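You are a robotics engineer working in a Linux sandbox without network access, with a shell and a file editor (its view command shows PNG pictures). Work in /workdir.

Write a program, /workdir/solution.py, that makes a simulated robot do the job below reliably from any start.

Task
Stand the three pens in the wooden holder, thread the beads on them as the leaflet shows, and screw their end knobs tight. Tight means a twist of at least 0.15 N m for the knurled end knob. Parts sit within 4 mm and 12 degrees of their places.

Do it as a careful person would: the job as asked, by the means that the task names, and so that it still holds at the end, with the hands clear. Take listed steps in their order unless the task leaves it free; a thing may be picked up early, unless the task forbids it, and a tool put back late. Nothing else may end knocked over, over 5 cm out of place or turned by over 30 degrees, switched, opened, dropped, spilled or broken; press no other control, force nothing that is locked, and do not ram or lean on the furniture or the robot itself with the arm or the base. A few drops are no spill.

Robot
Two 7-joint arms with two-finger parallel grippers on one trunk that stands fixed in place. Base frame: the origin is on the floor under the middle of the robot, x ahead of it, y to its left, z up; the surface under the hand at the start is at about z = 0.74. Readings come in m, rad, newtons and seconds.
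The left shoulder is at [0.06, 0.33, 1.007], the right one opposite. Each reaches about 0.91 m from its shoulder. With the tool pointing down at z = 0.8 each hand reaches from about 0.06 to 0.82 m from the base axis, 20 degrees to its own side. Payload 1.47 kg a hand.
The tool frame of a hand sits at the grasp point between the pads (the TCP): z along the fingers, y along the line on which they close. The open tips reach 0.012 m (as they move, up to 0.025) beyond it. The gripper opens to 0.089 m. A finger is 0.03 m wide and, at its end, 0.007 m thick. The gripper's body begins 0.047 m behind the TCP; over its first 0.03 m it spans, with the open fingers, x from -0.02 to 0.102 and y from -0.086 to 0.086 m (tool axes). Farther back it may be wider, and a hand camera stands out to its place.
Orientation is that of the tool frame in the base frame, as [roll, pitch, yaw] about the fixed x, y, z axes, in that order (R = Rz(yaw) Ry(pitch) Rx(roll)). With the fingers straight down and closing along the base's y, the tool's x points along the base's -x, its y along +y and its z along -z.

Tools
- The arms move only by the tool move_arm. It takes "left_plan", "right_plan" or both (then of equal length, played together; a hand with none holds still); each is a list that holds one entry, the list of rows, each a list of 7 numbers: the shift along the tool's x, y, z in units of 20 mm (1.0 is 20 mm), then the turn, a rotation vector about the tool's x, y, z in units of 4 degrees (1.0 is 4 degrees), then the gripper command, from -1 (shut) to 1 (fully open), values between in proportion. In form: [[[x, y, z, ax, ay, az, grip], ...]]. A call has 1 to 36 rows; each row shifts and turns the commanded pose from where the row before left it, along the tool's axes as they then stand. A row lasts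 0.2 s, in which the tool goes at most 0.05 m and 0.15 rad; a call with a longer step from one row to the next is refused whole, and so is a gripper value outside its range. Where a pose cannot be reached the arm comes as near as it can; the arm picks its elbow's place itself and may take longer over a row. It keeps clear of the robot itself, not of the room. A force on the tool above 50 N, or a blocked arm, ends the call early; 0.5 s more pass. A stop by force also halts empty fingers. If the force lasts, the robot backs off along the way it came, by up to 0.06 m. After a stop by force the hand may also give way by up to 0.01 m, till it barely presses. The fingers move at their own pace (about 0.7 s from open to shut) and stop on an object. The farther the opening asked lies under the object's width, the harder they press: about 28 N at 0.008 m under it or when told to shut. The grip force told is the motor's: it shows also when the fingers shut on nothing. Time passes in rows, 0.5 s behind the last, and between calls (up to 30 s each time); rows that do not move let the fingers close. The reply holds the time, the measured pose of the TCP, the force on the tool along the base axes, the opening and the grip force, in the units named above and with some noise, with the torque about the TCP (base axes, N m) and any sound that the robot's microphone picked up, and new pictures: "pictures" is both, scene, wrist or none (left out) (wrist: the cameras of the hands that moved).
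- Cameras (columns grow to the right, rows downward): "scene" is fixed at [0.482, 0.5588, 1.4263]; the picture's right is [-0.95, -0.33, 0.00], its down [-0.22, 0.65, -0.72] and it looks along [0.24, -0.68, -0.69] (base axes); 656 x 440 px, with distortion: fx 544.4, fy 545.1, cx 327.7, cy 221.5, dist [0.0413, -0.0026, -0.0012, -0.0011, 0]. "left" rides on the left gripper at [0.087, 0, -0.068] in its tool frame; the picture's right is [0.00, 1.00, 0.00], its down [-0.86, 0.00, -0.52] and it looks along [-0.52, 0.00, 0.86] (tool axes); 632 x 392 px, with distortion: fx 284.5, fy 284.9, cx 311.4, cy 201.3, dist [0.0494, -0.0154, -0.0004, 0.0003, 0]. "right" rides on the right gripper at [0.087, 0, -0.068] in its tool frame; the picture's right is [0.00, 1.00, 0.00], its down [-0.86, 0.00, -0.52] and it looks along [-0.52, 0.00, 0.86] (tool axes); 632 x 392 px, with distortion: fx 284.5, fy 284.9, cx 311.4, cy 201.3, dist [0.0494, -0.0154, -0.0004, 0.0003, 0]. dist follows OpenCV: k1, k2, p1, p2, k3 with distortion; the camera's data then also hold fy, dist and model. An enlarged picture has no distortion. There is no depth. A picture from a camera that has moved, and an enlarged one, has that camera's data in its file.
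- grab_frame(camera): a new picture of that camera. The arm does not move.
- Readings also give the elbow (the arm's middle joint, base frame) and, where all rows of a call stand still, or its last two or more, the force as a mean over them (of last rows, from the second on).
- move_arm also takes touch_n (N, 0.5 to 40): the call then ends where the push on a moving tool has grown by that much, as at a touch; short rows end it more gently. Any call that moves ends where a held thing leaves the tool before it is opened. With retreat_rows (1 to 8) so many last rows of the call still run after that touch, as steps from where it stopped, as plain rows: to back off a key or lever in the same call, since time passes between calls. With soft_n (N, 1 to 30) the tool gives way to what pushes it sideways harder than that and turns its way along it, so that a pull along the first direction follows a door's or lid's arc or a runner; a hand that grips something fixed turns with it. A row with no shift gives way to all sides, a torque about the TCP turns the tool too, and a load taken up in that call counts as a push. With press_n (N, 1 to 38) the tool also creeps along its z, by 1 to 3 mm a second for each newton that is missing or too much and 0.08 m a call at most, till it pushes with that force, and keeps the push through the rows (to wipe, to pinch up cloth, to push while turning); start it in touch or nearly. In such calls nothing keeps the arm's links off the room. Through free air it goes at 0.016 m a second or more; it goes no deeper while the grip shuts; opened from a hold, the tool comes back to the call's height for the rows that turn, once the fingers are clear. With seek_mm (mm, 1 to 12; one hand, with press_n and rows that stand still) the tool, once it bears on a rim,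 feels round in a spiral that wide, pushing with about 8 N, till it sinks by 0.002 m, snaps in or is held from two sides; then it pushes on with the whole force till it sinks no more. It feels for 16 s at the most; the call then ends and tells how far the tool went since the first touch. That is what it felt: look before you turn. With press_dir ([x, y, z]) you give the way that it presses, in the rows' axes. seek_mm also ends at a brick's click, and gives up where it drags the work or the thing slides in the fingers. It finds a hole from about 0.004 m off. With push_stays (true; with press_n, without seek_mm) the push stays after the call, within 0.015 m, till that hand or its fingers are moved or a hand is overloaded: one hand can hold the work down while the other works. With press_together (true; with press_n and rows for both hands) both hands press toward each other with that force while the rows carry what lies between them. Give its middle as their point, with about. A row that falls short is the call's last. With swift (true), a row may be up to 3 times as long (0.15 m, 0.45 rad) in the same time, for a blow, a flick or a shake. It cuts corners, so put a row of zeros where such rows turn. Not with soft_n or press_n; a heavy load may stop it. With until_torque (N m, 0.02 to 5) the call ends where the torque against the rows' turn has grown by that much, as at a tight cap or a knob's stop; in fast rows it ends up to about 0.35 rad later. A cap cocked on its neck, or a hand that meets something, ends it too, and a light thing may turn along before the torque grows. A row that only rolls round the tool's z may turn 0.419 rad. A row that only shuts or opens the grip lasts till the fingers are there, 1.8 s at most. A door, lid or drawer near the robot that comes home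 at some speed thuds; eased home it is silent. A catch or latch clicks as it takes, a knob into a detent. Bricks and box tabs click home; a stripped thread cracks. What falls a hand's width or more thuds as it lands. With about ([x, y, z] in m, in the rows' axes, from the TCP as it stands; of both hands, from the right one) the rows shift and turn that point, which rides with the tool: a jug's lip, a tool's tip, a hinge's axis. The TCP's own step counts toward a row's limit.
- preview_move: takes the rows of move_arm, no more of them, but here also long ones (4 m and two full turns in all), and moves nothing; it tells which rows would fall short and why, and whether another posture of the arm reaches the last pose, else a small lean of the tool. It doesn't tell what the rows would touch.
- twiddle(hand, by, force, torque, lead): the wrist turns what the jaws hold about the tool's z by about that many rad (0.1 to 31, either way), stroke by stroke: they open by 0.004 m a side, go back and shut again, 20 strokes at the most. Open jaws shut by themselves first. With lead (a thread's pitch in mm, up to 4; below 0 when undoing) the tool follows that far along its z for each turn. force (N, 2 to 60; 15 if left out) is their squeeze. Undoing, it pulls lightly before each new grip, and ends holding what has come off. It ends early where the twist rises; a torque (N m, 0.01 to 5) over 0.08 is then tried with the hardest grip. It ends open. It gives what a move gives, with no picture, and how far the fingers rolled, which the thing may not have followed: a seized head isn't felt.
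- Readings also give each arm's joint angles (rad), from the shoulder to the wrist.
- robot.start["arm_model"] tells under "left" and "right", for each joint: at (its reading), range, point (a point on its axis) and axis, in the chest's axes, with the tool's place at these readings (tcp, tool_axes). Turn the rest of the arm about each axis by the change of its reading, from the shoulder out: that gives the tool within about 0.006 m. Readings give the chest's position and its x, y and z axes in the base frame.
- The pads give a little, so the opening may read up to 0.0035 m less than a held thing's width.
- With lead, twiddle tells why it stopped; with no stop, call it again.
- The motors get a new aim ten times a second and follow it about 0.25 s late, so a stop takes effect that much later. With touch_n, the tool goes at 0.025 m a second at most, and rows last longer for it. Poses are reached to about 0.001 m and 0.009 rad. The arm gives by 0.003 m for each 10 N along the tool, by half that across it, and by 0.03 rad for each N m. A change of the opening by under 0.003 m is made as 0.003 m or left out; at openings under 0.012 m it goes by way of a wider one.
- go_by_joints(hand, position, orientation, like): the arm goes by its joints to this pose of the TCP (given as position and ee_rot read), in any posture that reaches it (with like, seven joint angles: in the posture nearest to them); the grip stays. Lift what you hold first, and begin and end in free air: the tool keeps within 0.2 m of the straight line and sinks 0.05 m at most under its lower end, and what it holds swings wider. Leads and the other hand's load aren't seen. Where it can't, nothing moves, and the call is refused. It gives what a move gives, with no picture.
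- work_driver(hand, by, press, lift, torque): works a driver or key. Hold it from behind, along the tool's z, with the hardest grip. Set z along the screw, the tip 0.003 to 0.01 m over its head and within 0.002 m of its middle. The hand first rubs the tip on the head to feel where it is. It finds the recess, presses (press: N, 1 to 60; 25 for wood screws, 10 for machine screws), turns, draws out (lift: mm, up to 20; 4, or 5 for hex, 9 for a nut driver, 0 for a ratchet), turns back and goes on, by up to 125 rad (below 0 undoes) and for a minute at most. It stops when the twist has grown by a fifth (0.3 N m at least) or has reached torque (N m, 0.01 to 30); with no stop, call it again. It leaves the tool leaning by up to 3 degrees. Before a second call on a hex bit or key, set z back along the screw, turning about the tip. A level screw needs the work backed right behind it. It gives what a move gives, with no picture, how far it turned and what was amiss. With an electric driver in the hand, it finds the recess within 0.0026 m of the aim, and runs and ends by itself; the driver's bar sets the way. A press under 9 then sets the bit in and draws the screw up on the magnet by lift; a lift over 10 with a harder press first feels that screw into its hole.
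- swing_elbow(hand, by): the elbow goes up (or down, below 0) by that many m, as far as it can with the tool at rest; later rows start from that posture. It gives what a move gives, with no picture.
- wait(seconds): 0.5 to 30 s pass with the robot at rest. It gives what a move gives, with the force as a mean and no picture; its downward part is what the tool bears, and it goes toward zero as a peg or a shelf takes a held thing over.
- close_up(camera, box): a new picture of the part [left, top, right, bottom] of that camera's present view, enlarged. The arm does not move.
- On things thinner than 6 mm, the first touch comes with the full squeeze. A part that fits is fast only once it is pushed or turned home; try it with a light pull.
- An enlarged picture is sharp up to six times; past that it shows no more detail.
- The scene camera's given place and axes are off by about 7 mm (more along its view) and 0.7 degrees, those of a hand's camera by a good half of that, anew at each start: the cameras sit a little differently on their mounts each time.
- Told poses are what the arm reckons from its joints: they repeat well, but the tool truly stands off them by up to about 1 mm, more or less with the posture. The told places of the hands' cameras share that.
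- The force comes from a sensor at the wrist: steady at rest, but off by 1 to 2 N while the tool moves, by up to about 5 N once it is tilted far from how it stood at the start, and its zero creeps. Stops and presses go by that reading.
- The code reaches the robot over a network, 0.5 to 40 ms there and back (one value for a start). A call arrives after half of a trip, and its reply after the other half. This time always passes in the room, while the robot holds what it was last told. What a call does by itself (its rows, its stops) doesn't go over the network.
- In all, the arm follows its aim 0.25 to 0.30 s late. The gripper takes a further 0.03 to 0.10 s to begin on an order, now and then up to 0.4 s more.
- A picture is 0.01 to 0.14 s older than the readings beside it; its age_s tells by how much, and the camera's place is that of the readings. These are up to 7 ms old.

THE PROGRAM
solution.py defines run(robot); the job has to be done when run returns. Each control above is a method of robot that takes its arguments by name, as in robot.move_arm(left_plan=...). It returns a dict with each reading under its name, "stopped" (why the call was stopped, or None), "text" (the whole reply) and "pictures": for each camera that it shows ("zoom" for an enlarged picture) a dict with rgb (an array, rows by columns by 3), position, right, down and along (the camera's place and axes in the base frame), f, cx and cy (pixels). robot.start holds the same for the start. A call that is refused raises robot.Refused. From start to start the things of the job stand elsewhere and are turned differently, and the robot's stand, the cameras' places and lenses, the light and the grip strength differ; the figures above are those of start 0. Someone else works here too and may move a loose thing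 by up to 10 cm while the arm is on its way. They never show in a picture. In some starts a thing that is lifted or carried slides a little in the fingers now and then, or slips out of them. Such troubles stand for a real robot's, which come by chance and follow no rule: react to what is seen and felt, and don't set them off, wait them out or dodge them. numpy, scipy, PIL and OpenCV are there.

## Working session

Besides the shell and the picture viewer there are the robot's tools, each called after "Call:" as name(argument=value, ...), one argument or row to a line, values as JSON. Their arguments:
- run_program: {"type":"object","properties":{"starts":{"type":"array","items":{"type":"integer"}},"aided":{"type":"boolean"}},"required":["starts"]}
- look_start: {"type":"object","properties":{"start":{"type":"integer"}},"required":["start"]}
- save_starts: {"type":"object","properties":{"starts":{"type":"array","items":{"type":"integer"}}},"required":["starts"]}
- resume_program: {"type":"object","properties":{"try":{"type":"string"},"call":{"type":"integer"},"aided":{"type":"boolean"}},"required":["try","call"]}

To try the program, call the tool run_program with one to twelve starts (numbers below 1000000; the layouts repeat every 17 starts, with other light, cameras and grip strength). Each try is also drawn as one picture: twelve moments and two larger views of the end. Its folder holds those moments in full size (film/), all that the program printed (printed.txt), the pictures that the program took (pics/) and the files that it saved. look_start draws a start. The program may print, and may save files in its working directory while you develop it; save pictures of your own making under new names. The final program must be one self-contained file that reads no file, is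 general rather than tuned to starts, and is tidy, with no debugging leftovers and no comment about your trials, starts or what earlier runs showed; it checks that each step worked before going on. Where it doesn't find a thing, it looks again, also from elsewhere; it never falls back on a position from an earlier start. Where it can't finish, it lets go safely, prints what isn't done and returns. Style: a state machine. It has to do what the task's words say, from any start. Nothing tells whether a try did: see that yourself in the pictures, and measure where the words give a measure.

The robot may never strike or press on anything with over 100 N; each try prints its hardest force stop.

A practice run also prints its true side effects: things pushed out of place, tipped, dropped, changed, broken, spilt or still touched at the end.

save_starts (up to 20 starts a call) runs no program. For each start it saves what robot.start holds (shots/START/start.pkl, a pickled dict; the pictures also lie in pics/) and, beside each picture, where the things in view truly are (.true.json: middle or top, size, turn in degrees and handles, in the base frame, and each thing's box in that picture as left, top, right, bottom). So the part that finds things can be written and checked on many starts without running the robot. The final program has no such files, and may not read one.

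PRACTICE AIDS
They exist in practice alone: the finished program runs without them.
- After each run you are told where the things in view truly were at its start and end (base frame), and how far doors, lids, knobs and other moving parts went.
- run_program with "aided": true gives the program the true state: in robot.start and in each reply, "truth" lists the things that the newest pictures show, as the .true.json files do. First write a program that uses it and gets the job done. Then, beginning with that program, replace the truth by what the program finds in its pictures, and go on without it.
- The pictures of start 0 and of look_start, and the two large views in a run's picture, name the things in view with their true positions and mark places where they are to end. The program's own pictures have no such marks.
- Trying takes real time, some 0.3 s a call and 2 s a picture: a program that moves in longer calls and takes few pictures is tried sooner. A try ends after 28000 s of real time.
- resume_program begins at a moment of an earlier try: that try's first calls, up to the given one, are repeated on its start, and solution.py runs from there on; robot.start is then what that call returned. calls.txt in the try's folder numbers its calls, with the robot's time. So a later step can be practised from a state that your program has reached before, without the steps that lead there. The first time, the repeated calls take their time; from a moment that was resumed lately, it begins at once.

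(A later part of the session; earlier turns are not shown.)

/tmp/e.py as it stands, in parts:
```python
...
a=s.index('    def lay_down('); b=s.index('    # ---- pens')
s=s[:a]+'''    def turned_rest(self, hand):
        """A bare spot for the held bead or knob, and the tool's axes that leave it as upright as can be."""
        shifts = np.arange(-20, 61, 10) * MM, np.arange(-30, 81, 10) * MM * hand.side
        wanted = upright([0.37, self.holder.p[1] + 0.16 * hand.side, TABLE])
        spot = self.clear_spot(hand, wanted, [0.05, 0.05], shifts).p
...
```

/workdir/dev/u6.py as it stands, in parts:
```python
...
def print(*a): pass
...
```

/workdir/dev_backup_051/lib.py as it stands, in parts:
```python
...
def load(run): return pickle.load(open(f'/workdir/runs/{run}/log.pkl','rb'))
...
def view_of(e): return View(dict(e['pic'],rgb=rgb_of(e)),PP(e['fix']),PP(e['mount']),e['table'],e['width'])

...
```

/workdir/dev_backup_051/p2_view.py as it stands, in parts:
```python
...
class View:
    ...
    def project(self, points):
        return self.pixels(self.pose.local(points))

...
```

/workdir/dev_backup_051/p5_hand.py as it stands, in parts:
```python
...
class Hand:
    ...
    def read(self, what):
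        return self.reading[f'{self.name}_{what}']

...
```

```bash
cd /workdir && cat dev/p5_hand.py
```

```text
# ------------------------------------------------------------------ a hand

FULL_OPENING = 0.0889
FINGERTIP = 0.024       # how far the nearly shut fingers reach past the TCP
MAX_ROWS = 36
ARM_LENGTH = 0.649      # shoulder to wrist, stretched
WRIST_BACK = 0.247      # from the TCP back to the wrist, along the tool
WRIST_ASIDE = 0.076     # and across the tool
WRIST_RADIUS = 0.043
CAMERA_BLOCK = (0.0, 0.104, -1, 0.028, -0.1, -0.047)
BODY_BLOCK = (-0.055, 0.055, -1, 0.055, -0.26, -0.083)


class Trouble(Exception):
    """A step did not go as planned; the state machine looks again and starts it anew."""


class Hand:
    """One arm with its gripper and camera."""

    def __init__(self, robot, name):
        self.robot, self.name = robot, name
        self.side = 1 if name == 'left' else -1
        start = robot.start
        chest = Pose(start['chest position'], np.transpose(start['chest axes']))
        self.shoulder = chest(start['arm_model'][name]['point'][0])
        self.reading = start
        self.aim = self.pose
        self.opening = FULL_OPENING
        self.held = None                # pose of the held thing in the tool's axes
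        self.unsure = False             # it has slid so that this pose is not known
        self.fix = Pose([0, 0, 0])
        self.blank = View(start['pictures'][name])
        self.table = self.blank.table
        self.mount_samples = []
        self.view_of(start['pictures'][name])

    # readings

    def read(self, what):
        return self.reading[f'{self.name}_{what}']

    @property
    def pose(self):
        return Pose(self.read('position'), Rotation.from_euler('xyz', self.read('ee_rot')).as_matrix())

    @property
    def width(self):
        return self.read('grip_width')

    @property
    def holding(self):
        return self.opening == 0 and self.width > 2.5 * MM

    @property
    def level(self):
        """Whether the fingers point sideways rather than down."""
        return self.aim.axis[2] > -0.8

    def call(self, control, **arguments):
        try:
            self.reading = getattr(self.robot, control)(**arguments)
        except self.robot.Refused as refusal:
            raise Trouble(f'{control} was refused: {refusal}')
        return self.reading['stopped']

    # camera

    @property
    def mount(self):
        return CAMERA_MOUNT.nudged(np.median(self.mount_samples, 0))

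    @property
    def camera(self):
        return self.pose * self.mount * self.fix

    def view_of(self, picture):
        if len(self.mount_samples) < 25:
            seen = (self.pose * CAMERA_MOUNT).inverse() * View(picture).told
            self.mount_samples.append(np.r_[seen.p, rotvec(seen.R)])
        return View(picture, self.fix, self.mount, self.table, self.width)

    def look(self, point=None, span=None):
        """A picture; with `point`, enlarged so that it is about `span` high around that point."""
        if point is None:
            return self.view_of(self.robot.grab_frame(camera=self.name)['pictures'][self.name])
        local = self.camera.local(point)
        size = self.blank.size
        zoom = np.clip(size[1] * max(local[2], 0.02) / (self.blank.focal[1] * span), 1.05, 6)
        half = np.round(size / zoom / 2)
        middle = np.clip(np.round(self.blank.pixels(local)), half, size - half)
        box = [int(v) for v in np.r_[middle - half, middle + half]]
        return self.view_of(self.robot.close_up(camera=self.name, box=box)['pictures']['zoom'])

    def viewpoint(self, point, azimuth, distance, right=0.0, down=-0.3, pitch=0.0):
        """A tool pose in reach that shows `point` at that distance and that place in the picture."""
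        for more in np.arange(0, 56, 5) * DEG:
            axes = tool_axes(azimuth, pitch + more)
            pose = Pose(point - axes @ CAMERA_MOUNT(np.array([right, down, 1.0]) * distance), axes)
            if self.can_reach(pose):
                return pose
        return None

    # reach

    def stretch(self, pose):
        """The length of arm that this pose needs."""
        to_shoulder = pose.local(self.shoulder) + [0, 0, WRIST_BACK]
        return float(np.hypot(to_shoulder[2], norm(to_shoulder[:2]) - WRIST_ASIDE))

    def outward(self, point):
        return bearing(point - self.shoulder)

    def twist(self, pose):
        """How far the camera's side is turned from the way that the arm points."""
        return wrap(bearing(np.cross(pose.R[:, 1], -UP)) - self.outward(pose([0, 0, -WRIST_BACK / 2])))

    def azimuth(self, pose):
        """The camera's side, counted so that the last joint never passes its end."""
        return self.outward(pose([0, 0, -WRIST_BACK / 2])) + self.twist(pose)

    def can_reach(self, pose, spare=8 * MM):
        return 0.24 < self.stretch(pose) < ARM_LENGTH - spare and abs(self.twist(pose)) < 140 * DEG

    def raised(self, pose, z):
        """The pose at that height or above, drawn in as far as the arm's length asks."""
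        if pose.p[2] >= z:
            return pose
        pose = Pose(at_height(pose.p, z), pose.R)
        while self.stretch(pose) > ARM_LENGTH - 3 * MM:
            pose = pose.shifted(-2 * MM * heading(self.outward(pose([0, 0, -WRIST_BACK]))))
        return pose

    def clearance(self, pose, points, opening=None):
        """The least distance between the hand at that pose and the points (x, y, z, radius)."""
        half = (self.opening if opening is None else opening) / 2
        blocks = [(-FINGER_HALF_WIDTH, FINGER_HALF_WIDTH, half + inner, half + outer, low, high)
                  for inner, outer, low, high in FINGER_BLOCKS]
        blocks += [(-0.022, 0.022, -1, half + 0.045, -0.085, -0.047), CAMERA_BLOCK, BODY_BLOCK]
        if self.holding:
            blocks.append((-0.012, 0.012, -1, 0.012, 0.0, 0.03))
        local = pose.local(points[:, :3])[:, None]
        local[..., 1] = np.abs(local[..., 1])
        blocks = np.array(blocks)
        outside = np.maximum(np.maximum(blocks[:, ::2] - local, local - blocks[:, 1::2]), 0)
        return float((np.linalg.norm(outside, axis=-1) - points[:, 3:]).min())

    # motion

    def path(self, stops, step):
        """Poses from the present aim through the stops, one for each row."""
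        poses = [self.aim]
        for end in stops:
            start = poses[-1]
            a0, a1 = self.azimuth(start), self.azimuth(end)
            lean0, lean1 = turn(-UP * a0) @ start.R, turn(-UP * a1) @ end.R
            lean = rotvec(lean0.T @ lean1)
            count = max(1, int(np.ceil(max(norm(end.p - start.p) / step, np.hypot(a1 - a0, norm(lean)) / 0.12))))
            poses += [Pose(start.p + t * (end.p - start.p), turn(UP * (a0 + t * (a1 - a0))) @ lean0 @ turn(t * lean))
                      for t in np.arange(1, count + 1) / count]
        return poses

    def send(self, steps, **options):
        grip = float(np.clip(2 * self.opening / FULL_OPENING - 1, -1, 1))
        rows = [[float(v) for v in np.r_[step.p / 0.02, rotvec(step.R) / (4 * DEG), grip]] for step in steps]
        return self.call('move_arm', **{f'{self.name}_plan': [rows]}, **options)

    def move(self, *stops, step=0.03, settle=1, **options):
        """Go through the poses; gives the reason if the move was stopped on the way."""
        poses = self.path(stops, step)
        poses += poses[-1:] * settle
        for first in range(0, len(poses) - 1, MAX_ROWS):
            batch = poses[first:first + MAX_ROWS + 1]
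            stopped = self.send([a.inverse() * b for a, b in zip(batch, batch[1:])], **options)
            error = batch[-1].inverse() * self.pose
            astray = 'press_n' not in options and (norm(error.p) > 6 * MM or norm(rotvec(error.R)) > 3 * DEG)
            if stopped or astray:
                self.aim = self.pose
                return stopped or 'the pose is out of reach'
            self.aim = batch[-1]
        if 'press_n' in options:
            self.aim = self.pose
        elif 'touch_n' not in options:
            self.aim = self.aim.nudged(0.3 * np.r_[error.p, rotvec(error.R)])
        return None

    def go(self, *stops, **options):
        """A move that has to arrive."""
        stopped = self.move(*stops, **options)
        if stopped:
            raise Trouble(f'{self.name} arm: {stopped}')

    def roll(self, angle, push=0.0, **options):
        """Push on a little and turn clockwise about the tool's axis; gives the turn and why it ended early."""
        if abs(angle) < DEG:
            return 0.0, None
        before = self.azimuth(self.aim)
        count = int(np.ceil(abs(angle) / 0.41))
        stopped = self.send([Pose(UP * push)] + [upright([0, 0, 0], angle / count)] * count, **options)
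        self.aim = self.pose if stopped else self.aim * upright(UP * push, angle)
        return before - self.azimuth(self.aim), stopped

    def lift_elbow(self, limit=0.39):
        """Swing the elbow back up once it has strayed out to the side or in to the trunk."""
        if not 0.12 < self.read('elbow')[1] * self.side < limit:
            was = self.read('elbow')  #DBG
            self.call('swing_elbow', hand=self.name, by=0.15)
            print('   elbow', self.name, was, self.read('elbow'), (self.pose.p - self.aim.p) / MM)  #DBG
            self.aim = self.pose

    def unwind(self):
        """With the upper arm upright, turn its two joints back, so that the elbow can later lean forward."""
        self.lift_elbow(0.375)
        joints = list(self.read('joint angles'))
        if abs(joints[0]) > 0.9:
            joints[:3] = 0.0, joints[1] * np.cos(joints[0]), wrap(joints[0] + joints[2])
            self.swing_to(self.pose, joints)

    def swing_to(self, pose, joints):
        """Go to the pose by the joints, in the posture nearest to these; tells whether there was a way."""
        was = self.read('joint angles')  #DBG
        try:
            self.call('go_by_joints', hand=self.name, position=pose.p.tolist(), like=[float(angle) for angle in joints],
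                      orientation=Rotation.from_matrix(pose.R).as_euler('xyz').tolist())
        except Trouble:
            print('   swing refused', self.name, was)  #DBG
            return False
        print('   swing', self.name, np.round(was, 1), np.round(self.read('joint angles'), 1), self.read('elbow'), (self.pose.p - pose.p) / MM)  #DBG
        self.aim = self.pose
        return norm(self.aim.p - pose.p) < 0.01

    def grip(self, opening):
        self.opening = opening
        self.send([Pose([0, 0, 0])])

    def back_off(self, distance):
        self.go(self.aim * Pose([0, 0, -distance]), step=0.012)

    def rise(self, z):
        self.go(self.raised(self.aim, z), step=0.012)
```

```bash
cd /workdir && cat dev/p1_geom.py dev/p2_view.py
```

```text
"""Beaded pens: stand three pens in the holder, thread the beads, screw the knobs tight.

All lengths are in metres and all angles in radians, in the robot's base frame.
"""
import itertools

import cv2
import numpy as np
from scipy.optimize import least_squares
from scipy.spatial.transform import Rotation

MM = 0.001
DEG = np.pi / 180
UP = np.array([0.0, 0.0, 1.0])


# ------------------------------------------------------------------ geometry

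def unit(v):
    v = np.asarray(v, float)
    return v / np.maximum(np.linalg.norm(v, axis=-1, keepdims=True), 1e-12)


def norm(v):
    return float(np.linalg.norm(v))


def wrap(angle, period=2 * np.pi):
    return (angle + period / 2) % period - period / 2


def heading(yaw):
    return np.array([np.cos(yaw), np.sin(yaw), 0.0])


def bearing(v):
    return float(np.arctan2(v[1], v[0]))


def at_height(point, z):
    return np.array([point[0], point[1], z])


def angle_between(a, b):
    return float(np.arccos(np.clip(unit(a) @ unit(b), -1, 1)))


def turn(rotvec):
    return cv2.Rodrigues(np.asarray(rotvec, float))[0]


def rotvec(matrix):
    return Rotation.from_matrix(matrix).as_rotvec()


def frame_along(axis, hint=(1.0, 0.0, 0.0)):
    """Axes whose z is `axis` and whose x is as near to `hint` as can be."""
    z = unit(axis)
    y = np.cross(z, hint)
    if norm(y) < 1e-3:
        y = np.cross(z, np.roll(hint, 1))
    y = unit(y)
    return np.column_stack([np.cross(y, z), y, z])


def tool_axes(azimuth, pitch=0.0):
    """Fingers down with the camera towards `azimuth`, then raised that way by `pitch`."""
    return frame_along(-UP, heading(azimuth)) @ turn([0, pitch, 0])


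class Pose:
    """A place `p` and axes `R`; a part's z is its own axis."""

    def __init__(self, p, R=np.eye(3)):
        self.p = np.array(p, float)
        self.R = np.array(R, float)

    @property
    def axis(self):
        return self.R[:, 2]

    def __call__(self, local):
        return np.asarray(local, float) @ self.R.T + self.p

    def __mul__(self, other):
        return Pose(self(other.p), self.R @ other.R)

    def inverse(self):
        return Pose(-self.R.T @ self.p, self.R.T)

    def local(self, points):
        return (np.asarray(points, float) - self.p) @ self.R

    def shifted(self, by):
        return Pose(self.p + by, self.R)

    def nudged(self, x):
        """Moved by x[:3] and turned by x[3:6], both in its own axes."""
        return Pose(self(x[:3]), self.R @ turn(x[3:6]))


def upright(point, yaw=0.0):
    return Pose(point, turn(UP * yaw))


def other_way_up(pose):
    return pose * Pose([0, 0, 0], turn([np.pi, 0, 0]))


# ------------------------------------------------------------------ pictures

CAMERA_MOUNT = Pose([0.087, 0.0, -0.068], frame_along([-0.517, 0.0, 0.856], [0.0, 1.0, 0.0]))
FINGER_HALF_WIDTH = 0.0165
FINGER_BLOCKS = ((-0.001, 0.010, -0.05, 0.026), (0.0, 0.016, -0.05, 0.006), (0.0, 0.05, -0.06, -0.018))
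COLOUR_MIX = np.array([[0.33, 0.34, 0.33], [1.1, -1.1, 0.0], [0.45, 0.45, -0.9]], np.float32)


class View:
    """One picture. `fix` is the camera's true seat relative to its told place; `table` the table's colour."""

    def __init__(self, picture, fix=Pose([0, 0, 0]), mount=CAMERA_MOUNT, table=(100, 90, 70), opening=0.09):
        self.rgb = np.asarray(picture['rgb'])
        self.table = np.asarray(table, np.float32)
        self.opening = opening
        axes = np.column_stack([picture['right'], picture['down'], picture['along']])
        self.told = Pose(picture['position'], Rotation.from_matrix(axes).as_matrix())
        self.pose = self.told * fix
        self.tool = self.told * mount.inverse()
        self.focal = np.array([picture['f'], picture.get('fy', picture['f'])], float)
        self.centre = np.array([picture['cx'], picture['cy']], float)
        self.dist = np.array(picture.get('dist', np.zeros(5)), float)
        self.size = np.array(self.rgb.shape[1::-1])
        self.floor = 0.12 * float(np.percentile(self.rgb[::4, ::4], 90)) + 2
        self._blurred, self._directions = {}, {}

    @property
    def eye(self):
        return self.pose.p

    def pixels(self, local):
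        depth = np.maximum(local[..., 2], 1e-3)
        x = np.clip(local[..., 0] / depth, -2, 2)
        y = np.clip(local[..., 1] / depth, -2, 2)
        k1, k2, p1, p2, _ = self.dist
        r2 = x * x + y * y
        gain = 1 + k1 * r2 + k2 * r2 * r2
        u = x * gain + 2 * p1 * x * y + p2 * (r2 + 2 * x * x)
        v = y * gain + 2 * p2 * x * y + p1 * (r2 + 2 * y * y)
        return np.stack([u, v], -1) * self.focal + self.centre

    def project(self, points):
        return self.pixels(self.pose.local(points))

    def inside(self, uv, margin=2):
        return np.all((uv >= margin) & (uv <= self.size - 1 - margin), axis=-1)

    def ray(self, uv):
        uv = np.asarray(uv, float)
        local = np.r_[(uv - self.centre) / self.focal, 1.0]
        for _ in range(8):
            local[:2] += (uv - self.pixels(local)) / self.focal * 0.9
        return unit(self.pose.R @ local)

    def on_level(self, uv, z):
        ray = self.ray(uv)
        return self.eye + ray * (z - self.eye[2]) / ray[2]

    def scale(self, point):
        """Pixels per metre at that point."""
        return self.focal[0] / max(self.pose.local(point)[2], 0.01)

    def blurred(self, blur):
        if blur not in self._blurred:
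            self._blurred[blur] = cv2.GaussianBlur(self.rgb.astype(np.float32), (0, 0), blur)
        return self._blurred[blur]

    def tones(self, blur):
        """Log brightness and two log colour ratios."""
        return np.log(self.blurred(blur) + self.floor) @ COLOUR_MIX.T

    def directions(self, shrink):
        """For each pixel of a shrunk picture, the cosine and sine of twice its edge's angle; small if faint."""
        if shrink not in self._directions:
            tones = cv2.resize(self.tones(0.6 + 0.5 * shrink), None, fx=1 / shrink, fy=1 / shrink,
                               interpolation=cv2.INTER_AREA)
            gx, gy = cv2.Sobel(tones, cv2.CV_32F, 1, 0) / 8, cv2.Sobel(tones, cv2.CV_32F, 0, 1) / 8
            xx, yy, xy = (gx * gx).sum(-1), (gy * gy).sum(-1), (gx * gy).sum(-1)
            damp = xx + yy + 2 * np.median(xx + yy) + 1e-5
            self._directions[shrink] = (xx - yy) / damp, 2 * xy / damp
        return self._directions[shrink]

    def colours(self, points):
        """The colours at those of the points that are in sight."""
        uv = self.project(points)
        return sample(self.blurred(1.1), uv[None])[0][self.inside(uv) & ~behind_fingers(self, points)]

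    def tint(self, rgb):
        """The same three tones, counted from those of the table."""
        floor = 0.04 * self.table.mean()
        return np.log((rgb + floor) / (self.table + floor)) @ COLOUR_MIX.T


def sample(image, uv, border=cv2.BORDER_REPLICATE):
    uv = uv.astype(np.float32)
    return cv2.remap(image, uv[..., 0], uv[..., 1], cv2.INTER_LINEAR, borderMode=border)


def behind_fingers(view, points):
    """Which of the points the hand's own fingers hide."""
    eye, half = view.tool.local(view.eye), view.opening / 2
    rays = view.tool.local(points) - eye
    hidden = np.zeros(rays.shape[:-1], bool)
    for inner, outer, low, high in FINGER_BLOCKS:
        for side in (1, -1):
            a = (np.array([-FINGER_HALF_WIDTH, side * (half + inner), low]) - eye) / (rays + 1e-9)
            b = (np.array([FINGER_HALF_WIDTH, side * (half + outer), high]) - eye) / (rays + 1e-9)
            enter, leave = np.minimum(a, b).max(-1), np.maximum(a, b).min(-1)
            hidden |= (enter < leave) & (enter < 1) & (leave > 0)
    return hidden


class Plan:
    """A picture redrawn as a map of the level plane at height z."""

    def __init__(self, view, z, low, high, step=MM):
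        self.view, self.z, self.step = view, z, step
        self.low = np.array(low[:2], float)
        x, y = np.meshgrid(np.arange(low[0], high[0], step), np.arange(low[1], high[1], step))
        self.points = np.stack([x, y, np.full_like(x, z)], -1)
        self.uv = view.project(self.points)
        self.seen = view.inside(self.uv) & (view.pose.local(self.points)[..., 2] > 0.02)
        self.seen[self.seen] = ~behind_fingers(view, self.points[self.seen])
        blur = max(0.7, 0.4 * step * view.scale(view.on_level(view.size / 2, z)))
        self.tint = view.tint(sample(view.blurred(blur), self.uv))

    def point(self, column_row):
        return np.r_[self.low + np.asarray(column_row) * self.step, self.z]

    def cells(self, points):
        return (np.asarray(points)[..., :2] - self.low) / self.step

    def covered(self, points):
        """The cells that a body with these corner points hides."""
        eye = self.view.eye
        rays = points - eye
        return polygon(self.seen.shape, self.cells(eye + rays * (self.z - eye[2]) / rays[:, 2:])) > 0

    def edges(self):
        """The cells in which something other than a bare surface shows."""
        tint = cv2.GaussianBlur(self.tint, (0, 0), 0.8)
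        slope = np.sqrt((cv2.Sobel(tint, cv2.CV_32F, 1, 0) ** 2 + cv2.Sobel(tint, cv2.CV_32F, 0, 1) ** 2).sum(-1)) / 8
        return (slope > 0.045) & self.seen

    def things(self):
        """The cells with sharp edges or a strong colour; the soft borders of shadows do not count."""
        tint = cv2.GaussianBlur(self.tint, (0, 0), 0.8)
        sharp = np.linalg.norm(tint - cv2.GaussianBlur(tint, (0, 0), 1.2), axis=-1) > 0.025
        busy = (sharp | (np.linalg.norm(tint[..., 1:], axis=-1) > 0.55)) & self.seen
        return cv2.morphologyEx(busy.astype(np.uint8), cv2.MORPH_CLOSE, np.ones((5, 5), np.uint8)) > 0

    def at(self, cell_map, points):
        return sample(cell_map.astype(np.float32), self.cells(points)[None], cv2.BORDER_CONSTANT)[0]


def polygon(shape, cells):
    mask = np.zeros(shape, np.float32)
    cv2.fillConvexPoly(mask, cv2.convexHull(np.round(cells * 8).astype(np.int32)), 1.0, cv2.LINE_8, 3)
    return mask


# ------------------------------------------------------------------ outlines
# An outline is a list of edges in a part's own axes. An edge is (name, points, tangents).

def line(name, a, b, count):
    a, b = np.array(a, float), np.array(b, float)
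    share = (np.arange(count)[:, None] + 0.5) / count
    return name, a + share * (b - a), np.tile(unit(b - a), (count, 1))


def ring(name, radius, z, count, start=0.0, span=2 * np.pi):
    a = start + span * (np.arange(count) + 0.5) / count
    points = np.column_stack([radius * np.cos(a), radius * np.sin(a), np.full(count, z)])
    return name, points, np.column_stack([-np.sin(a), np.cos(a), np.zeros(count)])


def flanks(name, radius, z0, z1, eye, count):
    """The two sides of a cylinder as seen from `eye`."""
    swing = np.arccos(min(radius / max(norm(eye[:2]), 1e-6), 1.0))
    sides = [radius * heading(bearing(eye) + sign * swing) for sign in (1, -1)]
    return [line(name, sides[0] + UP * z0, sides[0] + UP * z1, count),
            line(name, sides[1] + UP * z1, sides[1] + UP * z0, count)]


def hexagon(flats, z=0.0):
    return np.array([flats / np.sqrt(3) * heading((30 + 60 * k) * DEG) + UP * z for k in range(6)])


class Trace:
    """A part's outline as it falls in one view."""

    def __init__(self, view, outline, pose, hidden=None):
        edges = [e for e in outline(pose.local(view.eye)) if len(e[1])]
        self.view = view
        names = np.concatenate([[e[0]] * len(e[1]) for e in edges])
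        local = np.vstack([e[1] for e in edges])
        tangents = np.vstack([e[2] for e in edges])
        uv = view.project(pose(local))
        along = unit(view.project(pose(local + 0.1 * MM * tangents)) - uv)
        keep = view.inside(uv, 4)
        if hidden is not None:
            keep &= ~hidden(view, pose(local))
        self.names, self.local, self.uv, self.along = names[keep], local[keep], uv[keep], along[keep]
        self.across = self.along[:, ::-1] * [1, -1]

    def slopes(self, pose):
        """How each point's pixel moves with the six ways of nudging the pose."""
        return np.stack([(self.view.project(pose.nudged(step)(self.local)) - self.uv) / 1e-5
                         for step in 1e-5 * np.eye(6)], -1)

    def edges(self, reach, blur):
        """For each point the nearby edge: its offset in pixels and its strength."""
        offsets = np.arange(-reach - 1, reach + 1.01, 0.5)
        lines = self.uv[:, None] + offsets[:, None] * self.across[:, None]
        image = self.view.blurred(blur)
        profile = np.mean([sample(image, lines + shift * blur * self.along[:, None])
                           for shift in (-3, -1.5, 0, 1.5, 3)], 0)
        profile = (profile / (profile.mean(1, keepdims=True) + self.view.floor)) @ COLOUR_MIX.T
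        strength = np.linalg.norm(profile[:, 2:] - profile[:, :-2], axis=-1) * blur
        offsets = offsets[1:-1]
        left, mid, right = strength[:, :-2], strength[:, 1:-1], strength[:, 2:]
        worth = (mid > left) * (mid >= right) * mid / (mid + 0.03)
        worth = worth * np.exp(-0.5 * (offsets[1:-1] / (0.8 * reach)) ** 2)
        rows, best = np.arange(len(mid)), worth.argmax(1)
        a, b, c = left[rows, best], mid[rows, best], right[rows, best]
        fine = np.clip(0.25 * (a - c) / np.minimum(a - 2 * b + c, -1e-9), -0.5, 0.5)
        return offsets[1:-1][best] + fine, b * (worth[rows, best] > 0)

    def agreement(self):
        """For each point, how well the picture's edge runs along the outline: 0 on average in mere grain."""
        cos2, sin2 = (sample(part, self.uv[None])[0] for part in self.view.directions(1))
        a, b = self.across.T
        return (a * a - b * b) * cos2 + 2 * a * b * sin2

    def match_map(self, reach, shrink):
        """How well the outline matches for each shift of it in the picture."""
        n = int(np.ceil(reach / shrink))
        cos2, sin2 = (np.pad(part, n + 1) for part in self.view.directions(shrink))
        total = np.zeros((2 * n + 1, 2 * n + 1), np.float32)
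        cells = np.round((self.uv + 0.5) / shrink - 0.5).astype(int) + 1
        for (u, v), (a, b) in zip(cells, self.across):
            window = np.s_[v:v + 2 * n + 1, u:u + 2 * n + 1]
            total += np.float32(a * a - b * b) * cos2[window] + np.float32(2 * a * b) * sin2[window]
        return total / max(len(cells), 1), (np.arange(2 * n + 1) - n) * shrink


def search(view, outline, pose, spread, reach, hidden=None):
    """Slide the outline over the picture by up to `reach`; gives the best pose and its match."""
    trace = Trace(view, outline, pose, hidden)
    if len(trace.uv) < 8:
        return pose, 0.0
    pixels = reach * view.scale(pose(trace.local.mean(0)))
    total, shifts = trace.match_map(pixels, int(np.clip(round(view.scale(pose.p) * 0.15 * MM), 1, 3)))
    total -= 0.03 * (shifts[:, None] ** 2 + shifts ** 2) / pixels ** 2
    row, column = np.unravel_index(total.argmax(), total.shape)
    slopes = trace.slopes(pose).reshape(-1, 6) * spread
    wanted = np.tile([shifts[column], shifts[row]], len(trace.uv))
    step = np.linalg.solve(slopes.T @ slopes + len(wanted) * 0.3 * np.eye(6), slopes.T @ wanted)
    return pose.nudged(step * spread), float(total.max())


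class Fit:
    """A part's pose refined on the edges in one or more views.

    `spread` is how far the pose may be from `prior` in each of its six ways, and `support` the
    share of each named edge that was found where the fitted outline has it. `share` is that of
    the whole outline, `match` how well the picture's edges run along it, and `score` the sum of that.
    """

    def __init__(self, views, outline, pose, spread, hidden=None, prior=None, reaches=(7, 4, 3, 2)):
        prior = prior or pose
        spread = np.asarray(spread, float)
        self.pose, self.support, self.count = pose, {}, 0
        self.share = self.match = self.score = 0.0
        for reach in reaches:
            rows, offsets, weights, names = [], [], [], []
            for view in views:
                trace = Trace(view, outline, self.pose, hidden)
                if len(trace.uv):
                    offset, strength = trace.edges(reach, 1.5 if reach > 4 else 1.1)
                    rows.append(np.einsum('ni,nij->nj', trace.across, trace.slopes(self.pose)))
                    offsets.append(offset)
                    weights.append(strength ** 2 / (strength ** 2 + 0.02 ** 2))
                    names.append(trace.names)
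            if not rows:
                return
            rows, offsets = np.vstack(rows) * spread, np.concatenate(offsets)
            weights, names = np.concatenate(weights), np.concatenate(names)
            drift = self.pose.inverse() * prior
            pull = np.r_[drift.p, rotvec(drift.R)] / spread
            step = np.zeros(6)
            for width in (reach, 0.5 * reach, 0.3 * reach, 0.3 * reach, 0.3 * reach):
                w = weights / (1 + ((offsets - rows @ step) / width) ** 2) ** 2
                step = np.linalg.solve(rows.T @ (rows * w[:, None]) + np.eye(6), rows.T @ (offsets * w) + pull)
            self.pose = self.pose.nudged(step * spread)
        good = np.exp(-0.5 * (offsets - rows @ step) ** 2) * np.minimum(weights / 0.4, 1)
        self.count = len(good)
        self.support = {str(name): float(good[names == name].mean()) for name in set(names)}
        self.share = float(good.mean())
        trace = Trace(views[-1], outline, self.pose, hidden)
        if len(trace.uv):
            self.match, self.score = float(trace.agreement().mean()), float(trace.agreement().sum())

    @property
    def merit(self):
        """For choosing between outlines of different length: a clean match counts for more than a long one."""
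        return self.score * self.match ** 2


def spread(x, y, z, tilt, spin):
    """How unsure a pose is: millimetres along its axes, degrees of tilt and of spin."""
    return np.array([x * MM, y * MM, z * MM, tilt * DEG, tilt * DEG, spin * DEG])
```

```bash
cd /workdir && ls runs | tail -15; ls runs/062_start22; sed -n 630,650p runs/062_start22/calls.txt | cut -c1-400; cat dev/lib.py; cat dev/build.py
```

```text
052_start3013
053_start3013
054_start4
055_start4
056_start4
057_start3013
058_start3013
059_start3013
060_start3013
061_start18
061_start22
061_start3024
062_start18
062_start22
062_start3024
calls.txt
dbg.txt
film
film.png
log.pkl
pics
printed.txt
solution.py
630 825.4 s close_up
631 826.5 s close_up
632 827.6 s close_up
633 828.6 s grab_frame
634 828.7 s close_up
635 829.9 s close_up
636 831.0 s close_up
637 832.2 s close_up
638 833.3 s close_up
639 838.0 s move_arm
640 838.9 s move_arm
641 840.7 s move_arm
642 844.2 s move_arm
643 845.2 s move_arm
644 846.3 s go_by_joints
import os,re
_parts=[f for f in sorted(os.listdir('/workdir/dev')) if re.match(r'p\d_.*\.py$',f)]
for _f in _parts: exec(compile(open('/workdir/dev/'+_f).read(),_f,'exec'))
exec(open('/workdir/dev/tools.py').read())
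def load(run): return pickle.load(open(f'/workdir/runs/{run}/log.pkl','rb'))
def table_of(d,cam):
    e=[e for e in d['log'] if e['tag']=='survey' and e['cam']==cam][0]
    return np.median(View(e['pic']).colours(np.array([[x,y,0.74] for x in np.arange(0.40,0.5,0.01) for y in np.arange(-0.45,0.35,0.01)])),0)
def tpose(t): return upright(t['centre'],t['yaw']*DEG)
def rgb_of(e):
    r=e['pic']['rgb']; return r if r.ndim==3 else cv2.imdecode(r,1)
def PP(x): return x and Pose(*x)
def view_of(e): return View(dict(e['pic'],rgb=rgb_of(e)),PP(e['fix']),PP(e['mount']),e['table'],e['width'])

def rounded(d): return {str(k):round(v,2) for k,v in sorted(d.items())}
"""build.py final | dev [run call] [extra.py]"""
import sys,os,re,pickle,zlib,base64
os.chdir('/workdir')
src=''.join(open('dev/'+f).read() for f in sorted(os.listdir('dev')) if re.match(r'p\d_.*\.py$',f))
a=sys.argv[1:]
if a[0]=='final': src=''.join(l for l in src.splitlines(True) if '#DBG' not in l)
if a[0]=='dev':
    extra=[x for x in a if x.endswith('.py')]; a=[x for x in a if x not in extra]
    src+=open('dev/harness.py').read()
    res=''
    if len(a)>1:
        d=pickle.load(open(f'runs/{a[1]}/log.pkl','rb')); n=int(a[2]); st=dict(d['start']); st.pop('truth',None)
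        st['pictures']={c:{k:v for k,v in st['pictures'][c].items() if k!='rgb'} for c in ('left','right')}
        res=base64.b64encode(zlib.compress(pickle.dumps(dict(start=st,n=n,snap=d['snaps'][n])))).decode()
    src+=f'RESUME={res!r}\n'
    for x in extra: src+=open(x).read()
open('solution.py','w').write(src); compile(src,'solution.py','exec'); print(len(src.split('\n')),'lines')
```

```bash
cd /workdir && tail -22 runs/062_start22/dbg.txt | cut -c1-300; tail -12 runs/062_start22/printed.txt | cut -c1-300; cat dev/harness.py; cat dev/x10.py
```

```text
   candidate [ 0.494 -0.196  0.754] [(0.08, 9), (0.06, 5), (0.08, 7), (0.33, 9)] [ 0.506 -0.198  0.755] [-0.268 -0.963 -0.001]
Trouble: the knob of the purple pen is nowhere in sight and in reach.
== 623 recover knob of the purple pen t=811
   swing right [ 0.2 -0.5  0.3  2.4  0.1  1.1  0.2] [ 0.1 -0.1 -0.   2.1  0.1  1.  -0.4] [0.093, -0.329, 1.303] [-0.5  0.6  0.6]
== 627 find_part knob of the purple pen t=823
   candidate [0.556 0.343 0.752] [(0.1, 11), (0.16, 14), (0.16, 14), (0.34, 17)] [0.55  0.348 0.754] [-0.92   0.393  0.001]
   candidate [0.543 0.314 0.752] [(0.14, 16), (0.16, 14), (0.2, 18), (0.42, 21)] [0.547 0.314 0.752] [-0.997  0.041 -0.059]
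   candidate [0.593 0.27  0.752] [(0.15, 17), (0.16, 15), (0.2, 18), (0.38, 19)] [0.592 0.268 0.752] [0.07  0.998 0.008]
   candidate [0.65  0.366 0.754] [(0.14, 14), (0.19, 17), (0.23, 20), (0.41, 17)] [0.65  0.368 0.754] [-0.813 -0.581 -0.038]
   candidate [0.506 0.432 0.754] [(0.15, 17), (0.17, 15), (0.17, 15), (0.25, 17)] [0.511 0.432 0.751] [ 0.616 -0.199 -0.762]
   candidate [0.622 0.102 0.754] [(0.11, 12), (0.11, 10), (0.1, 9), (0.24, 17)] [0.619 0.092 0.756] [-0.048  0.998 -0.036]
   candidate [0.594 0.132 0.754] [(0.13, 14), (0.15, 13), (0.23, 21), (0.33, 17)] [0.587 0.14  0.752] [-0.999 -0.032 -0.038]
   candidate [0.644 0.264 0.754] [(0.15, 12), (0.2, 14), (0.2, 14), (0.69, 18)] [0.651 0.268 0.754] [-0.01  -0.999 -0.034]
== 638 pick_turned knob of the purple pen t=825
Trouble: left arm: the pose is out of reach.
== 639 give_up knob of the purple pen t=838
Not done: SKIP knob of the purple pen
== 641 finish  t=841
Trouble: left arm: the pose is out of reach.
   swing right [ 0.1 -0.1 -0.   2.1  0.1  1.  -0.4] [ 0.2  0.2  0.   1.7  0.   1.  -0.2] [0.1801, -0.3069, 1.278] [ 0.6  0.8 -0.5]
All three pens are done.
margins {'left elbow': (0.482, 135, 'stand_pen'), 'left': (0.06, 'q7', 232, 'lay_down'), 'right elbow': (0.519, 1, 'survey/park'), 'right': (0.1, 'q7', 7, 'survey/park')} t 846.3
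Trouble: left arm: stopped in row 19 (left hand): the held thing left the tool; the commanded pose is now the measured one. [249 lay_down knob of the pink pen t=374]
ON knob of the pink pen troubles 4
ON knob of the teal pen troubles 2
Trouble: the knob of the purple pen is nowhere in sight and in reach. [389 find_part knob of the purple pen t=586]
Trouble: the knob of the purple pen is nowhere in sight and in reach. [508 find_part knob of the purple pen t=705]
Trouble: left arm: the pose is out of reach. [638 pick_turned knob of the purple pen t=825]
Not done: SKIP knob of the purple pen [639 give_up knob of the purple pen t=838]
Trouble: left arm: the pose is out of reach. [641 finish  t=841]
test ended, skipped ['knob of the purple pen']


# ---- dev recorder
import pickle as _pk, sys as _sys, traceback as _tb
np.set_printoptions(precision=3, suppress=True, linewidth=200)
_out=[]; _print=print
def print(*a):
    t=' '.join(str(x) for x in a); _out.append(t); open('dbg.txt','a').write(t+'\n')
    if t.startswith(('Trouble','Not done','All three','The knob')) or 'Error' in t: _print(t[-600:], '[%s]'%[o for o in _out if o.startswith('==')][-1][3:])
class Rec:
    def __init__(s,robot): s._r=robot; s.start=robot.start; s.Refused=robot.Refused; s.log=[]; s.n=0; s.job=None; s.margin={}; s.snaps={}; s.joints=[]
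    def __getattr__(s,name):
        f=getattr(s._r,name)
        def g(**k):
            r=f(**k); s.n+=1
            if s.job:
                fr=_sys._getframe(1); st=[]
                while fr:
                    if isinstance(fr.f_locals.get('self'),Job) and fr.f_code.co_name not in('run','<genexpr>','<listcomp>'): st.append(fr.f_code.co_name)
                    fr=fr.f_back
                tag='/'.join(st[::-1])
                for c,p in (r.get('pictures') or {}).items():
                    h=getattr(s.job,k.get('camera',c),s.job.hand); p=dict(p); p['rgb']=cv2.imencode('.jpg',p['rgb'],[1,97,cv2.IMWRITE_JPEG_SAMPLING_FACTOR,cv2.IMWRITE_JPEG_SAMPLING_FACTOR_444])[1]
                    P=lambda q: q and (q.p,q.R); part=s.job.part
                    s.log.append(dict(tag=tag,n=s.n,cam=h.name,pic=p,truth=r.get('truth'),fix=P(h.fix),mount=P(h.mount),table=h.table,width=h.width,held=P(h.held),holder=P(s.job.holder),part=part and part.name,pose=part and P(part.pose),hole=part and part.hole))
                for hn in ('left','right'):
                    if hn+'_joint angles' in r:
                        q=np.array(r[hn+'_joint angles']); rg=np.array(s.job.robot_start['arm_model'][hn]['range']); m=np.minimum(q-rg[:,0],rg[:,1]-q)
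                        ey=abs(r[hn+'_elbow'][1]); s.joints.append((s.n,tag,name,hn,q,r[hn+'_elbow'],r[hn+'_position'],r['clock']))
                        if ey>s.margin.get(hn+' elbow',(0,))[0]: s.margin[hn+' elbow']=(round(ey,3),s.n,tag)
                        if m.min()<s.margin.get(hn,(9,))[0]: s.margin[hn]=(round(float(m.min()),2),'q%d'%(m.argmin()+1),s.n,tag)
            if r.get('stopped'):
                if 'as was asked' not in r['stopped'] and 'amount asked' not in r['stopped']: print('   [call %d %s stopped: %s]'%(s.n,name,r['stopped']))
            elif 'out of reach' in r['text']: print('   [call %d %s]'%(s.n,[l for l in r['text'].split('\n') if 'out of reach' in l]))
            for l in r['text'].split('\n'):
                if 'sound' in l.lower() and 'no sound' not in l.lower() and name!='close_up' and name!='grab_frame': print('   [call %d %s]'%(s.n,l[:150]))
            return r
        return g
def _snap(job,state):
    hs=[{k:v for k,v in h.__dict__.items() if k not in('robot','blank','reading')} for h in job.hands]
    def enc(o):
        if isinstance(o,Pose): return ('Pose',o.p,o.R)
        if isinstance(o,View): return None
        if isinstance(o,Turned): return ('Shape',[ROUND,FLOWER,KNOB].index(o))
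        if isinstance(o,Hand): return ('Hand',o.name)
        if isinstance(o,Part): return ('Part',o.name)
        if isinstance(o,dict): return {k:enc(v) for k,v in o.items()}
        if isinstance(o,list): return [enc(v) for v in o]
        return o
    return dict(state=state.__name__,hands=enc(hs),parts=[enc(p.__dict__) for p in job.parts],job=enc({k:v for k,v in job.__dict__.items() if k not in('left','right','hands','parts','robot_start') and not callable(v) or isinstance(v,Pose)}))
def _restore(job,sn):
    def dec(o):
        if isinstance(o,tuple) and o and isinstance(o[0],str):
            if o[0]=='Pose': return Pose(o[1],o[2])
            if o[0]=='Shape': return [ROUND,FLOWER,KNOB][o[1]]
            if o[0]=='Hand': return getattr(job,o[1])
            if o[0]=='Part': return [p for p in job.parts if p.name==o[1]][0]
        if isinstance(o,dict): return {k:dec(v) for k,v in o.items()}
        if isinstance(o,list): return [dec(v) for v in o]
        return o
    for h,d in zip(job.hands,sn['hands']): h.__dict__.update(dec(d))
    by={p.name:p for p in job.parts}; job.parts=[by[d['name']] for d in sn['parts']]
    for p,d in zip(job.parts,sn['parts']): p.__dict__.update(dec(d))
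    job.__dict__.update(dec(sn['job'])); return getattr(job,sn['state'])
def run(robot):
    rec=Rec(robot); state=None; now=robot.start
    if RESUME:
        old=_pk.loads(__import__('zlib').decompress(__import__('base64').b64decode(RESUME))); rec.start=old['start']; rec.n=old['n']
        for c in ('left','right'): rec.start['pictures'][c]['rgb']=np.zeros((392,632,3),np.uint8)
    job=Job(rec); job.robot_start=rec.start; rec.job=job
    if RESUME:
        state=_restore(job,old['snap']); job.room=lambda points:0.0
        r=rec.wait(seconds=0.5)
        for h in job.hands: h.reading=r
    def wrapped(name):
        f=getattr(job,name)
        def g():
            if sum(o.startswith('Trouble') for o in _out)>DEV_TROUBLES or max(h.reading['clock'] for h in job.hands)>DEV_CLOCK: _print('dev stop at',name,job.part and job.part.name); return None
            rec.snaps[rec.n]=_snap(job,f); print('== %d %s %s t=%.0f'%(rec.n,name,job.part.name if job.part else '',max(h.reading['clock'] for h in job.hands))); return f()
        g.__name__=name; return g
    for name in STATES: 
        if hasattr(job,name): setattr(job,name,wrapped(name))
    if state: job.survey=getattr(job,state.__name__)
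    try: job.run()
    except Exception: print(_tb.format_exc()[-900:])
    print('margins',rec.margin,'t',max(h.reading['clock'] for h in job.hands))
    _pk.dump(dict(start=rec.start,log=rec.log,snaps=rec.snaps,joints=rec.joints),open('log.pkl','wb'))
STATES='survey find_holder fetch_holder calibrate find_part pick_pen stand_pen feel_for_pen pick_turned thread_bead lay_down start_knob hold_pen run_down tighten_knob recover give_up finish'.split()
def rounded(d): return {str(k):round(v,2) for k,v in sorted(d.items())}
DEV_TROUBLES=7; DEV_CLOCK=1500
def knob_truth(job):
    if not job.robot_start.get('truth') and not RESUME: return ''
    t=job.left.robot._r.grab_frame(camera='left').get('truth') or []; job.left.robot.n+=1; ax=job.on_axis(job.part,0)
    return [(int(x['yaw']),x['centre'][2]) for x in t if norm(np.array(x['centre'][:2])-ax[:2])<0.012 and x['name'][:4]=='knur']

DEV_TROUBLES=200; DEV_CLOCK=6000
_init=Job.__init__
def init(self,robot):
    _init(self,robot)
    for p in self.parts: p.done = 'bead' in p.name
Job.__init__=init
Job.off_the_beads=lambda s,h,p:0.0
def _done(self):
    _p2('ON',self.part.name,'troubles',self.troubles); self.part.done=True; return self.next_part
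Job.hold_pen=_done
_count={}; _rng=None; _mirror=[False]
_find=Job.find_part
def find_part(self):
    if self.part.shape is KNOB and self.part.hole==1 and 'm' not in _count: _count['m']=1; _mirror[0]=True
    return _find(self)
Job.find_part=find_part
_tg=Bench.turned_grasp
def turned_grasp(self,hand,part):
    was=part.pose
    if _mirror[0] and was.axis[2]<0.9: part.pose=other_way_up(was)
    g=_tg(self,hand,part); part.pose=was; return g
Bench.turned_grasp=turned_grasp
_pick=Job.pick_turned
def pick_turned(self):
    nxt=_pick(self)
    if _mirror[0]: self.hand.held=other_way_up(self.hand.held); nxt=self.after_pick()
    print('   picked',self.hand.held.axis,self.hand.held.p/MM)
    return nxt
Job.pick_turned=pick_turned
_bring=Job.bring_over_rod
def _drop_bring(self,hand,part):
    global _rng
    if _rng is None: _rng=np.random.default_rng(int(hand.robot.start['left_position'][2]*1e4))
    if _mirror[0]:
        _mirror[0]=False; _p2('now upside down, troubles',self.troubles); self.troubles=0
    if part.hole!=1 and _count.get(part.name,0)<2:
        _count[part.name]=_count.get(part.name,0)+1; self.troubles=0
        f=_rng.uniform(0.0,0.8); z=_rng.uniform(0.82,0.93) if f<0.55 else 0.93
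        self.travel(hand,Pose(at_height((1-f)*hand.aim.p+f*self.on_axis(part,0),z),hand.aim.R))
        print('   DROP at',hand.pose.p); hand.grip(0.04); hand.grip(0); raise Trouble('test drop')
    return _bring(self,hand,part)
Job.bring_over_rod=_drop_bring
_give=Job.give_up; _skipped=[]
def _skip(self):
    print('Not done: SKIP',self.part.name); _skipped.append(self.part.name); _give(self)
    _mirror[0]=False
    self.part.done=True
    return self.next_part
Job.give_up=_skip
_look=Bench.lookouts
Bench.lookouts=lambda s,p: itertools.islice(_look(s,p),10)
MOST_TROUBLES=12
_p2=_print
def _print(*a):
    if a[0].startswith('All three') and _skipped: _p2('test ended, skipped',_skipped)
    elif 'test drop' not in a[0]: _p2(*a)
```

```bash
cd /workdir && cat > /tmp/j.py <<'E'
exec(open('dev/lib.py').read())
np.set_printoptions(precision=3, suppress=True, linewidth=200)
d=load('062_start22')
for j in d['joints']:
    if j[0]>=622 and j[3]=='left' and j[2] not in('close_up','grab_frame'): print(j)
print(d['start']['arm_model']['left']['range'])
s=d['snaps'][638]; print(s['hands'][0]['aim'], s['hands'][0]['opening'])
s=d['snaps'][639]; print(s['hands'][0]['aim'])
s=d['snaps'][641]; print(s['hands'][0]['aim'])
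E
python /tmp/j.py
```

```text
(624, 'recover/withdraw', 'move_arm', 'left', array([ 0.047, -0.061, -0.014,  2.089,  0.086,  0.953, -0.45 ]), [0.094, 0.329, 1.3031], [0.5499, 0.3003, 0.9898], 818.9)
(625, 'recover/withdraw', 'move_arm', 'left', array([ 0.047, -0.061, -0.014,  2.091,  0.086,  0.953, -0.45 ]), [0.094, 0.329, 1.3031], [0.5499, 0.3001, 0.9897], 819.8)
(626, 'recover/park', 'move_arm', 'left', array([ 0.047, -0.061, -0.014,  2.091,  0.086,  0.953, -0.45 ]), [0.094, 0.329, 1.3031], [0.5499, 0.3001, 0.9897], 821.2)
(627, 'recover/park', 'go_by_joints', 'left', array([ 0.047, -0.061, -0.014,  2.089,  0.086,  0.953, -0.45 ]), [0.095, 0.329, 1.303], [0.5499, 0.3001, 0.9897], 823.4)
(628, 'find_part/find_part/travel', 'move_arm', 'left', array([ 0.089, -0.084,  0.079,  2.192, -0.012,  0.902,  0.094]), [0.087, 0.323, 1.303], [0.5228, 0.254, 0.9596], 825.4)
(639, 'pick_turned/pick_turned/travel', 'move_arm', 'left', array([-0.087,  0.534,  0.105,  1.742, -0.065,  0.862, -1.318]), [0.2539, 0.3411, 1.233], [0.6422, 0.3267, 0.825], 838.0)
(640, '_skip/give_up/withdraw', 'move_arm', 'left', array([-0.087,  0.534,  0.105,  1.742, -0.065,  0.862, -1.319]), [0.2539, 0.3411, 1.233], [0.6423, 0.3267, 0.825], 838.9)
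(641, '_skip/give_up/withdraw', 'move_arm', 'left', array([-0.087,  0.534,  0.105,  1.742, -0.065,  0.86 , -1.319]), [0.2539, 0.3411, 1.233], [0.6424, 0.3268, 0.8249], 840.7)
(642, 'finish/park', 'move_arm', 'left', array([-0.093,  0.37 ,  0.119,  1.543, -0.047,  1.232, -1.326]), [0.214, 0.3379, 1.2609], [0.6393, 0.3277, 0.9741], 844.2)
(643, 'finish/park', 'move_arm', 'left', array([-0.093,  0.37 ,  0.119,  1.543, -0.047,  1.23 , -1.326]), [0.214, 0.3379, 1.2609], [0.6393, 0.3278, 0.9739], 845.2)
(644, 'finish/park', 'go_by_joints', 'left', array([-0.094,  0.37 ,  0.119,  1.541, -0.047,  1.232, -1.326]), [0.214, 0.3379, 1.2609], [0.6395, 0.3287, 0.9738], 846.3)
[[-3.05433, 3.05433], [-2.02458, 2.05949], [-3.05433, 3.05433], [-0.05236, 3.15905], [-3.05433, 3.05433], [-1.65806, 3.10669], [-3.05433, 3.05433]]
('Pose', array([0.523, 0.254, 0.96 ]), array([[ 0.988, -0.081,  0.132],
       [-0.08 , -0.997, -0.009],
       [ 0.133, -0.001, -0.991]])) 0.02
('Pose', array([0.642, 0.327, 0.825]), array([[ 0.204, -0.979,  0.007],
       [-0.979, -0.204, -0.004],
       [ 0.005, -0.007, -1.   ]]))
('Pose', array([0.642, 0.327, 0.825]), array([[ 0.204, -0.979,  0.007],
       [-0.979, -0.204, -0.004],
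       [ 0.005, -0.007, -1.   ]]))
```

```bash
cd /workdir && ls runs/062_start22/film runs/062_start22/pics | tail -30; cat > /tmp/j.py <<'E'
exec(open('dev/lib.py').read())
d=load('062_start22')
e=[e for e in d['log'] if e['n']==629][0]
v=view_of(e); im=v.rgb.copy()
for p in ([0.642,0.327,0.80],[0.651,0.268,0.754]):
    u=v.project(np.array(p)); cv2.circle(im,(int(u[0]),int(u[1])),6,(255,0,0),1)
cv2.imwrite('v/a.png',cv2.resize(im[...,::-1],None,fx=1.6,fy=1.6))
for t in e['truth'] or []: print(t['name'],t.get('centre'),t.get('size'))
E
python /tmp/j.py
```

```text
670_zoom.json
670_zoom.png
671_zoom.json
671_zoom.png
673_right.json
673_right.png
674_zoom.json
674_zoom.png
675_zoom.json
675_zoom.png
681_zoom.json
681_zoom.png
682_zoom.json
682_zoom.png
683_zoom.json
683_zoom.png
684_zoom.json
684_zoom.png
685_left.json
685_left.png
686_zoom.json
686_zoom.png
687_zoom.json
687_zoom.png
688_zoom.json
688_zoom.png
689_zoom.json
689_zoom.png
690_zoom.json
690_zoom.png
wooden pen holder [0.417, 0.02, 0.761] [0.17, 0.075, 0.042]
pink bead pen [0.364, 0.004, 0.816] [0.012, 0.014, 0.14]
white round bead [0.602, -0.255, 0.752] [0.019, 0.019, 0.016]
red flower bead [0.547, -0.16, 0.752] [0.023, 0.023, 0.016]
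yellow round bead [0.659, -0.304, 0.752] [0.019, 0.019, 0.016]
teal bead pen [0.417, 0.02, 0.816] [0.012, 0.014, 0.14]
orange round bead [0.539, -0.297, 0.752] [0.019, 0.019, 0.016]
white flower bead [0.664, -0.213, 0.752] [0.023, 0.023, 0.016]
blue round bead [0.607, -0.163, 0.752] [0.019, 0.019, 0.016]
purple bead pen [0.472, 0.035, 0.816] [0.012, 0.014, 0.14]
green round bead [0.544, -0.205, 0.752] [0.019, 0.019, 0.016]
yellow flower bead [0.599, -0.301, 0.752] [0.023, 0.023, 0.016]
pink round bead [0.667, -0.166, 0.752] [0.019, 0.019, 0.016]
knurled end knob [0.418, 0.02, 0.892] [0.014, 0.014, 0.016]
knurled end knob [0.676, 0.458, 0.007] [0.014, 0.014, 0.016]
knurled end knob [0.366, 0.004, 0.892] [0.014, 0.014, 0.016]
```

View /workdir/v/a.png

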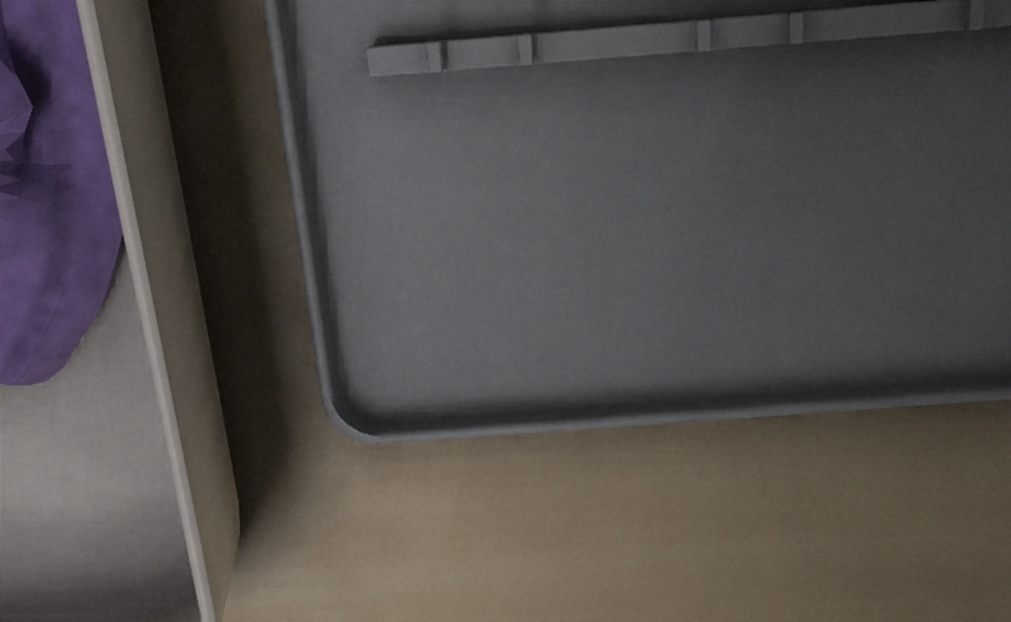

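```bash
cd /workdir && cat > /tmp/j.py <<'E'
exec(open('dev/lib.py').read())
d=load('062_start22')
ims=[]
for n in (633,638):
    e=[e for e in d['log'] if e['n']==n][0]
    v=view_of(e); im=v.rgb.copy()
    for p in ([0.642,0.327,0.74],[0.642,0.327,0.80],[0.651,0.268,0.754]):
        u=v.project(np.array(p)); cv2.circle(im,(int(u[0]),int(u[1])),6,(255,0,0),1)
    ims.append(im)
cv2.imwrite('v/a.png',np.hstack(ims)[...,::-1])
E
python /tmp/j.py; ls runs/062_start22/film; python tile.py v/b.png 2 1.0 $(ls runs/062_start22/film/*.png | tail -2)
```

```text
00_0s.png
01_42s.png
02_68s.png
03_109s.png
04_153s.png
05_197s.png
06_278s.png
07_348s.png
08_483s.png
09_661s.png
10_733s.png
11_846s.pngTraceback (most recent call last):
  File "/tmp/j.py", line 10, in <module>
    cv2.imwrite('v/a.png',np.hstack(ims)[...,::-1])
                          ~~~~~~~~~^^^^^
    return _nx.concatenate(arrs, 1, dtype=dtype, casting=casting)
           ~~~~~~~~~~~~~~~^^^^^^^^^^^^^^^^^^^^^^^^^^^^^^^^^^^^^^^
ValueError: all the input array dimensions except for the concatenation axis must match exactly, but along dimension 0, the array at index 0 has size 392 and the array at index 1 has size 389
```

View /workdir/v/a.png

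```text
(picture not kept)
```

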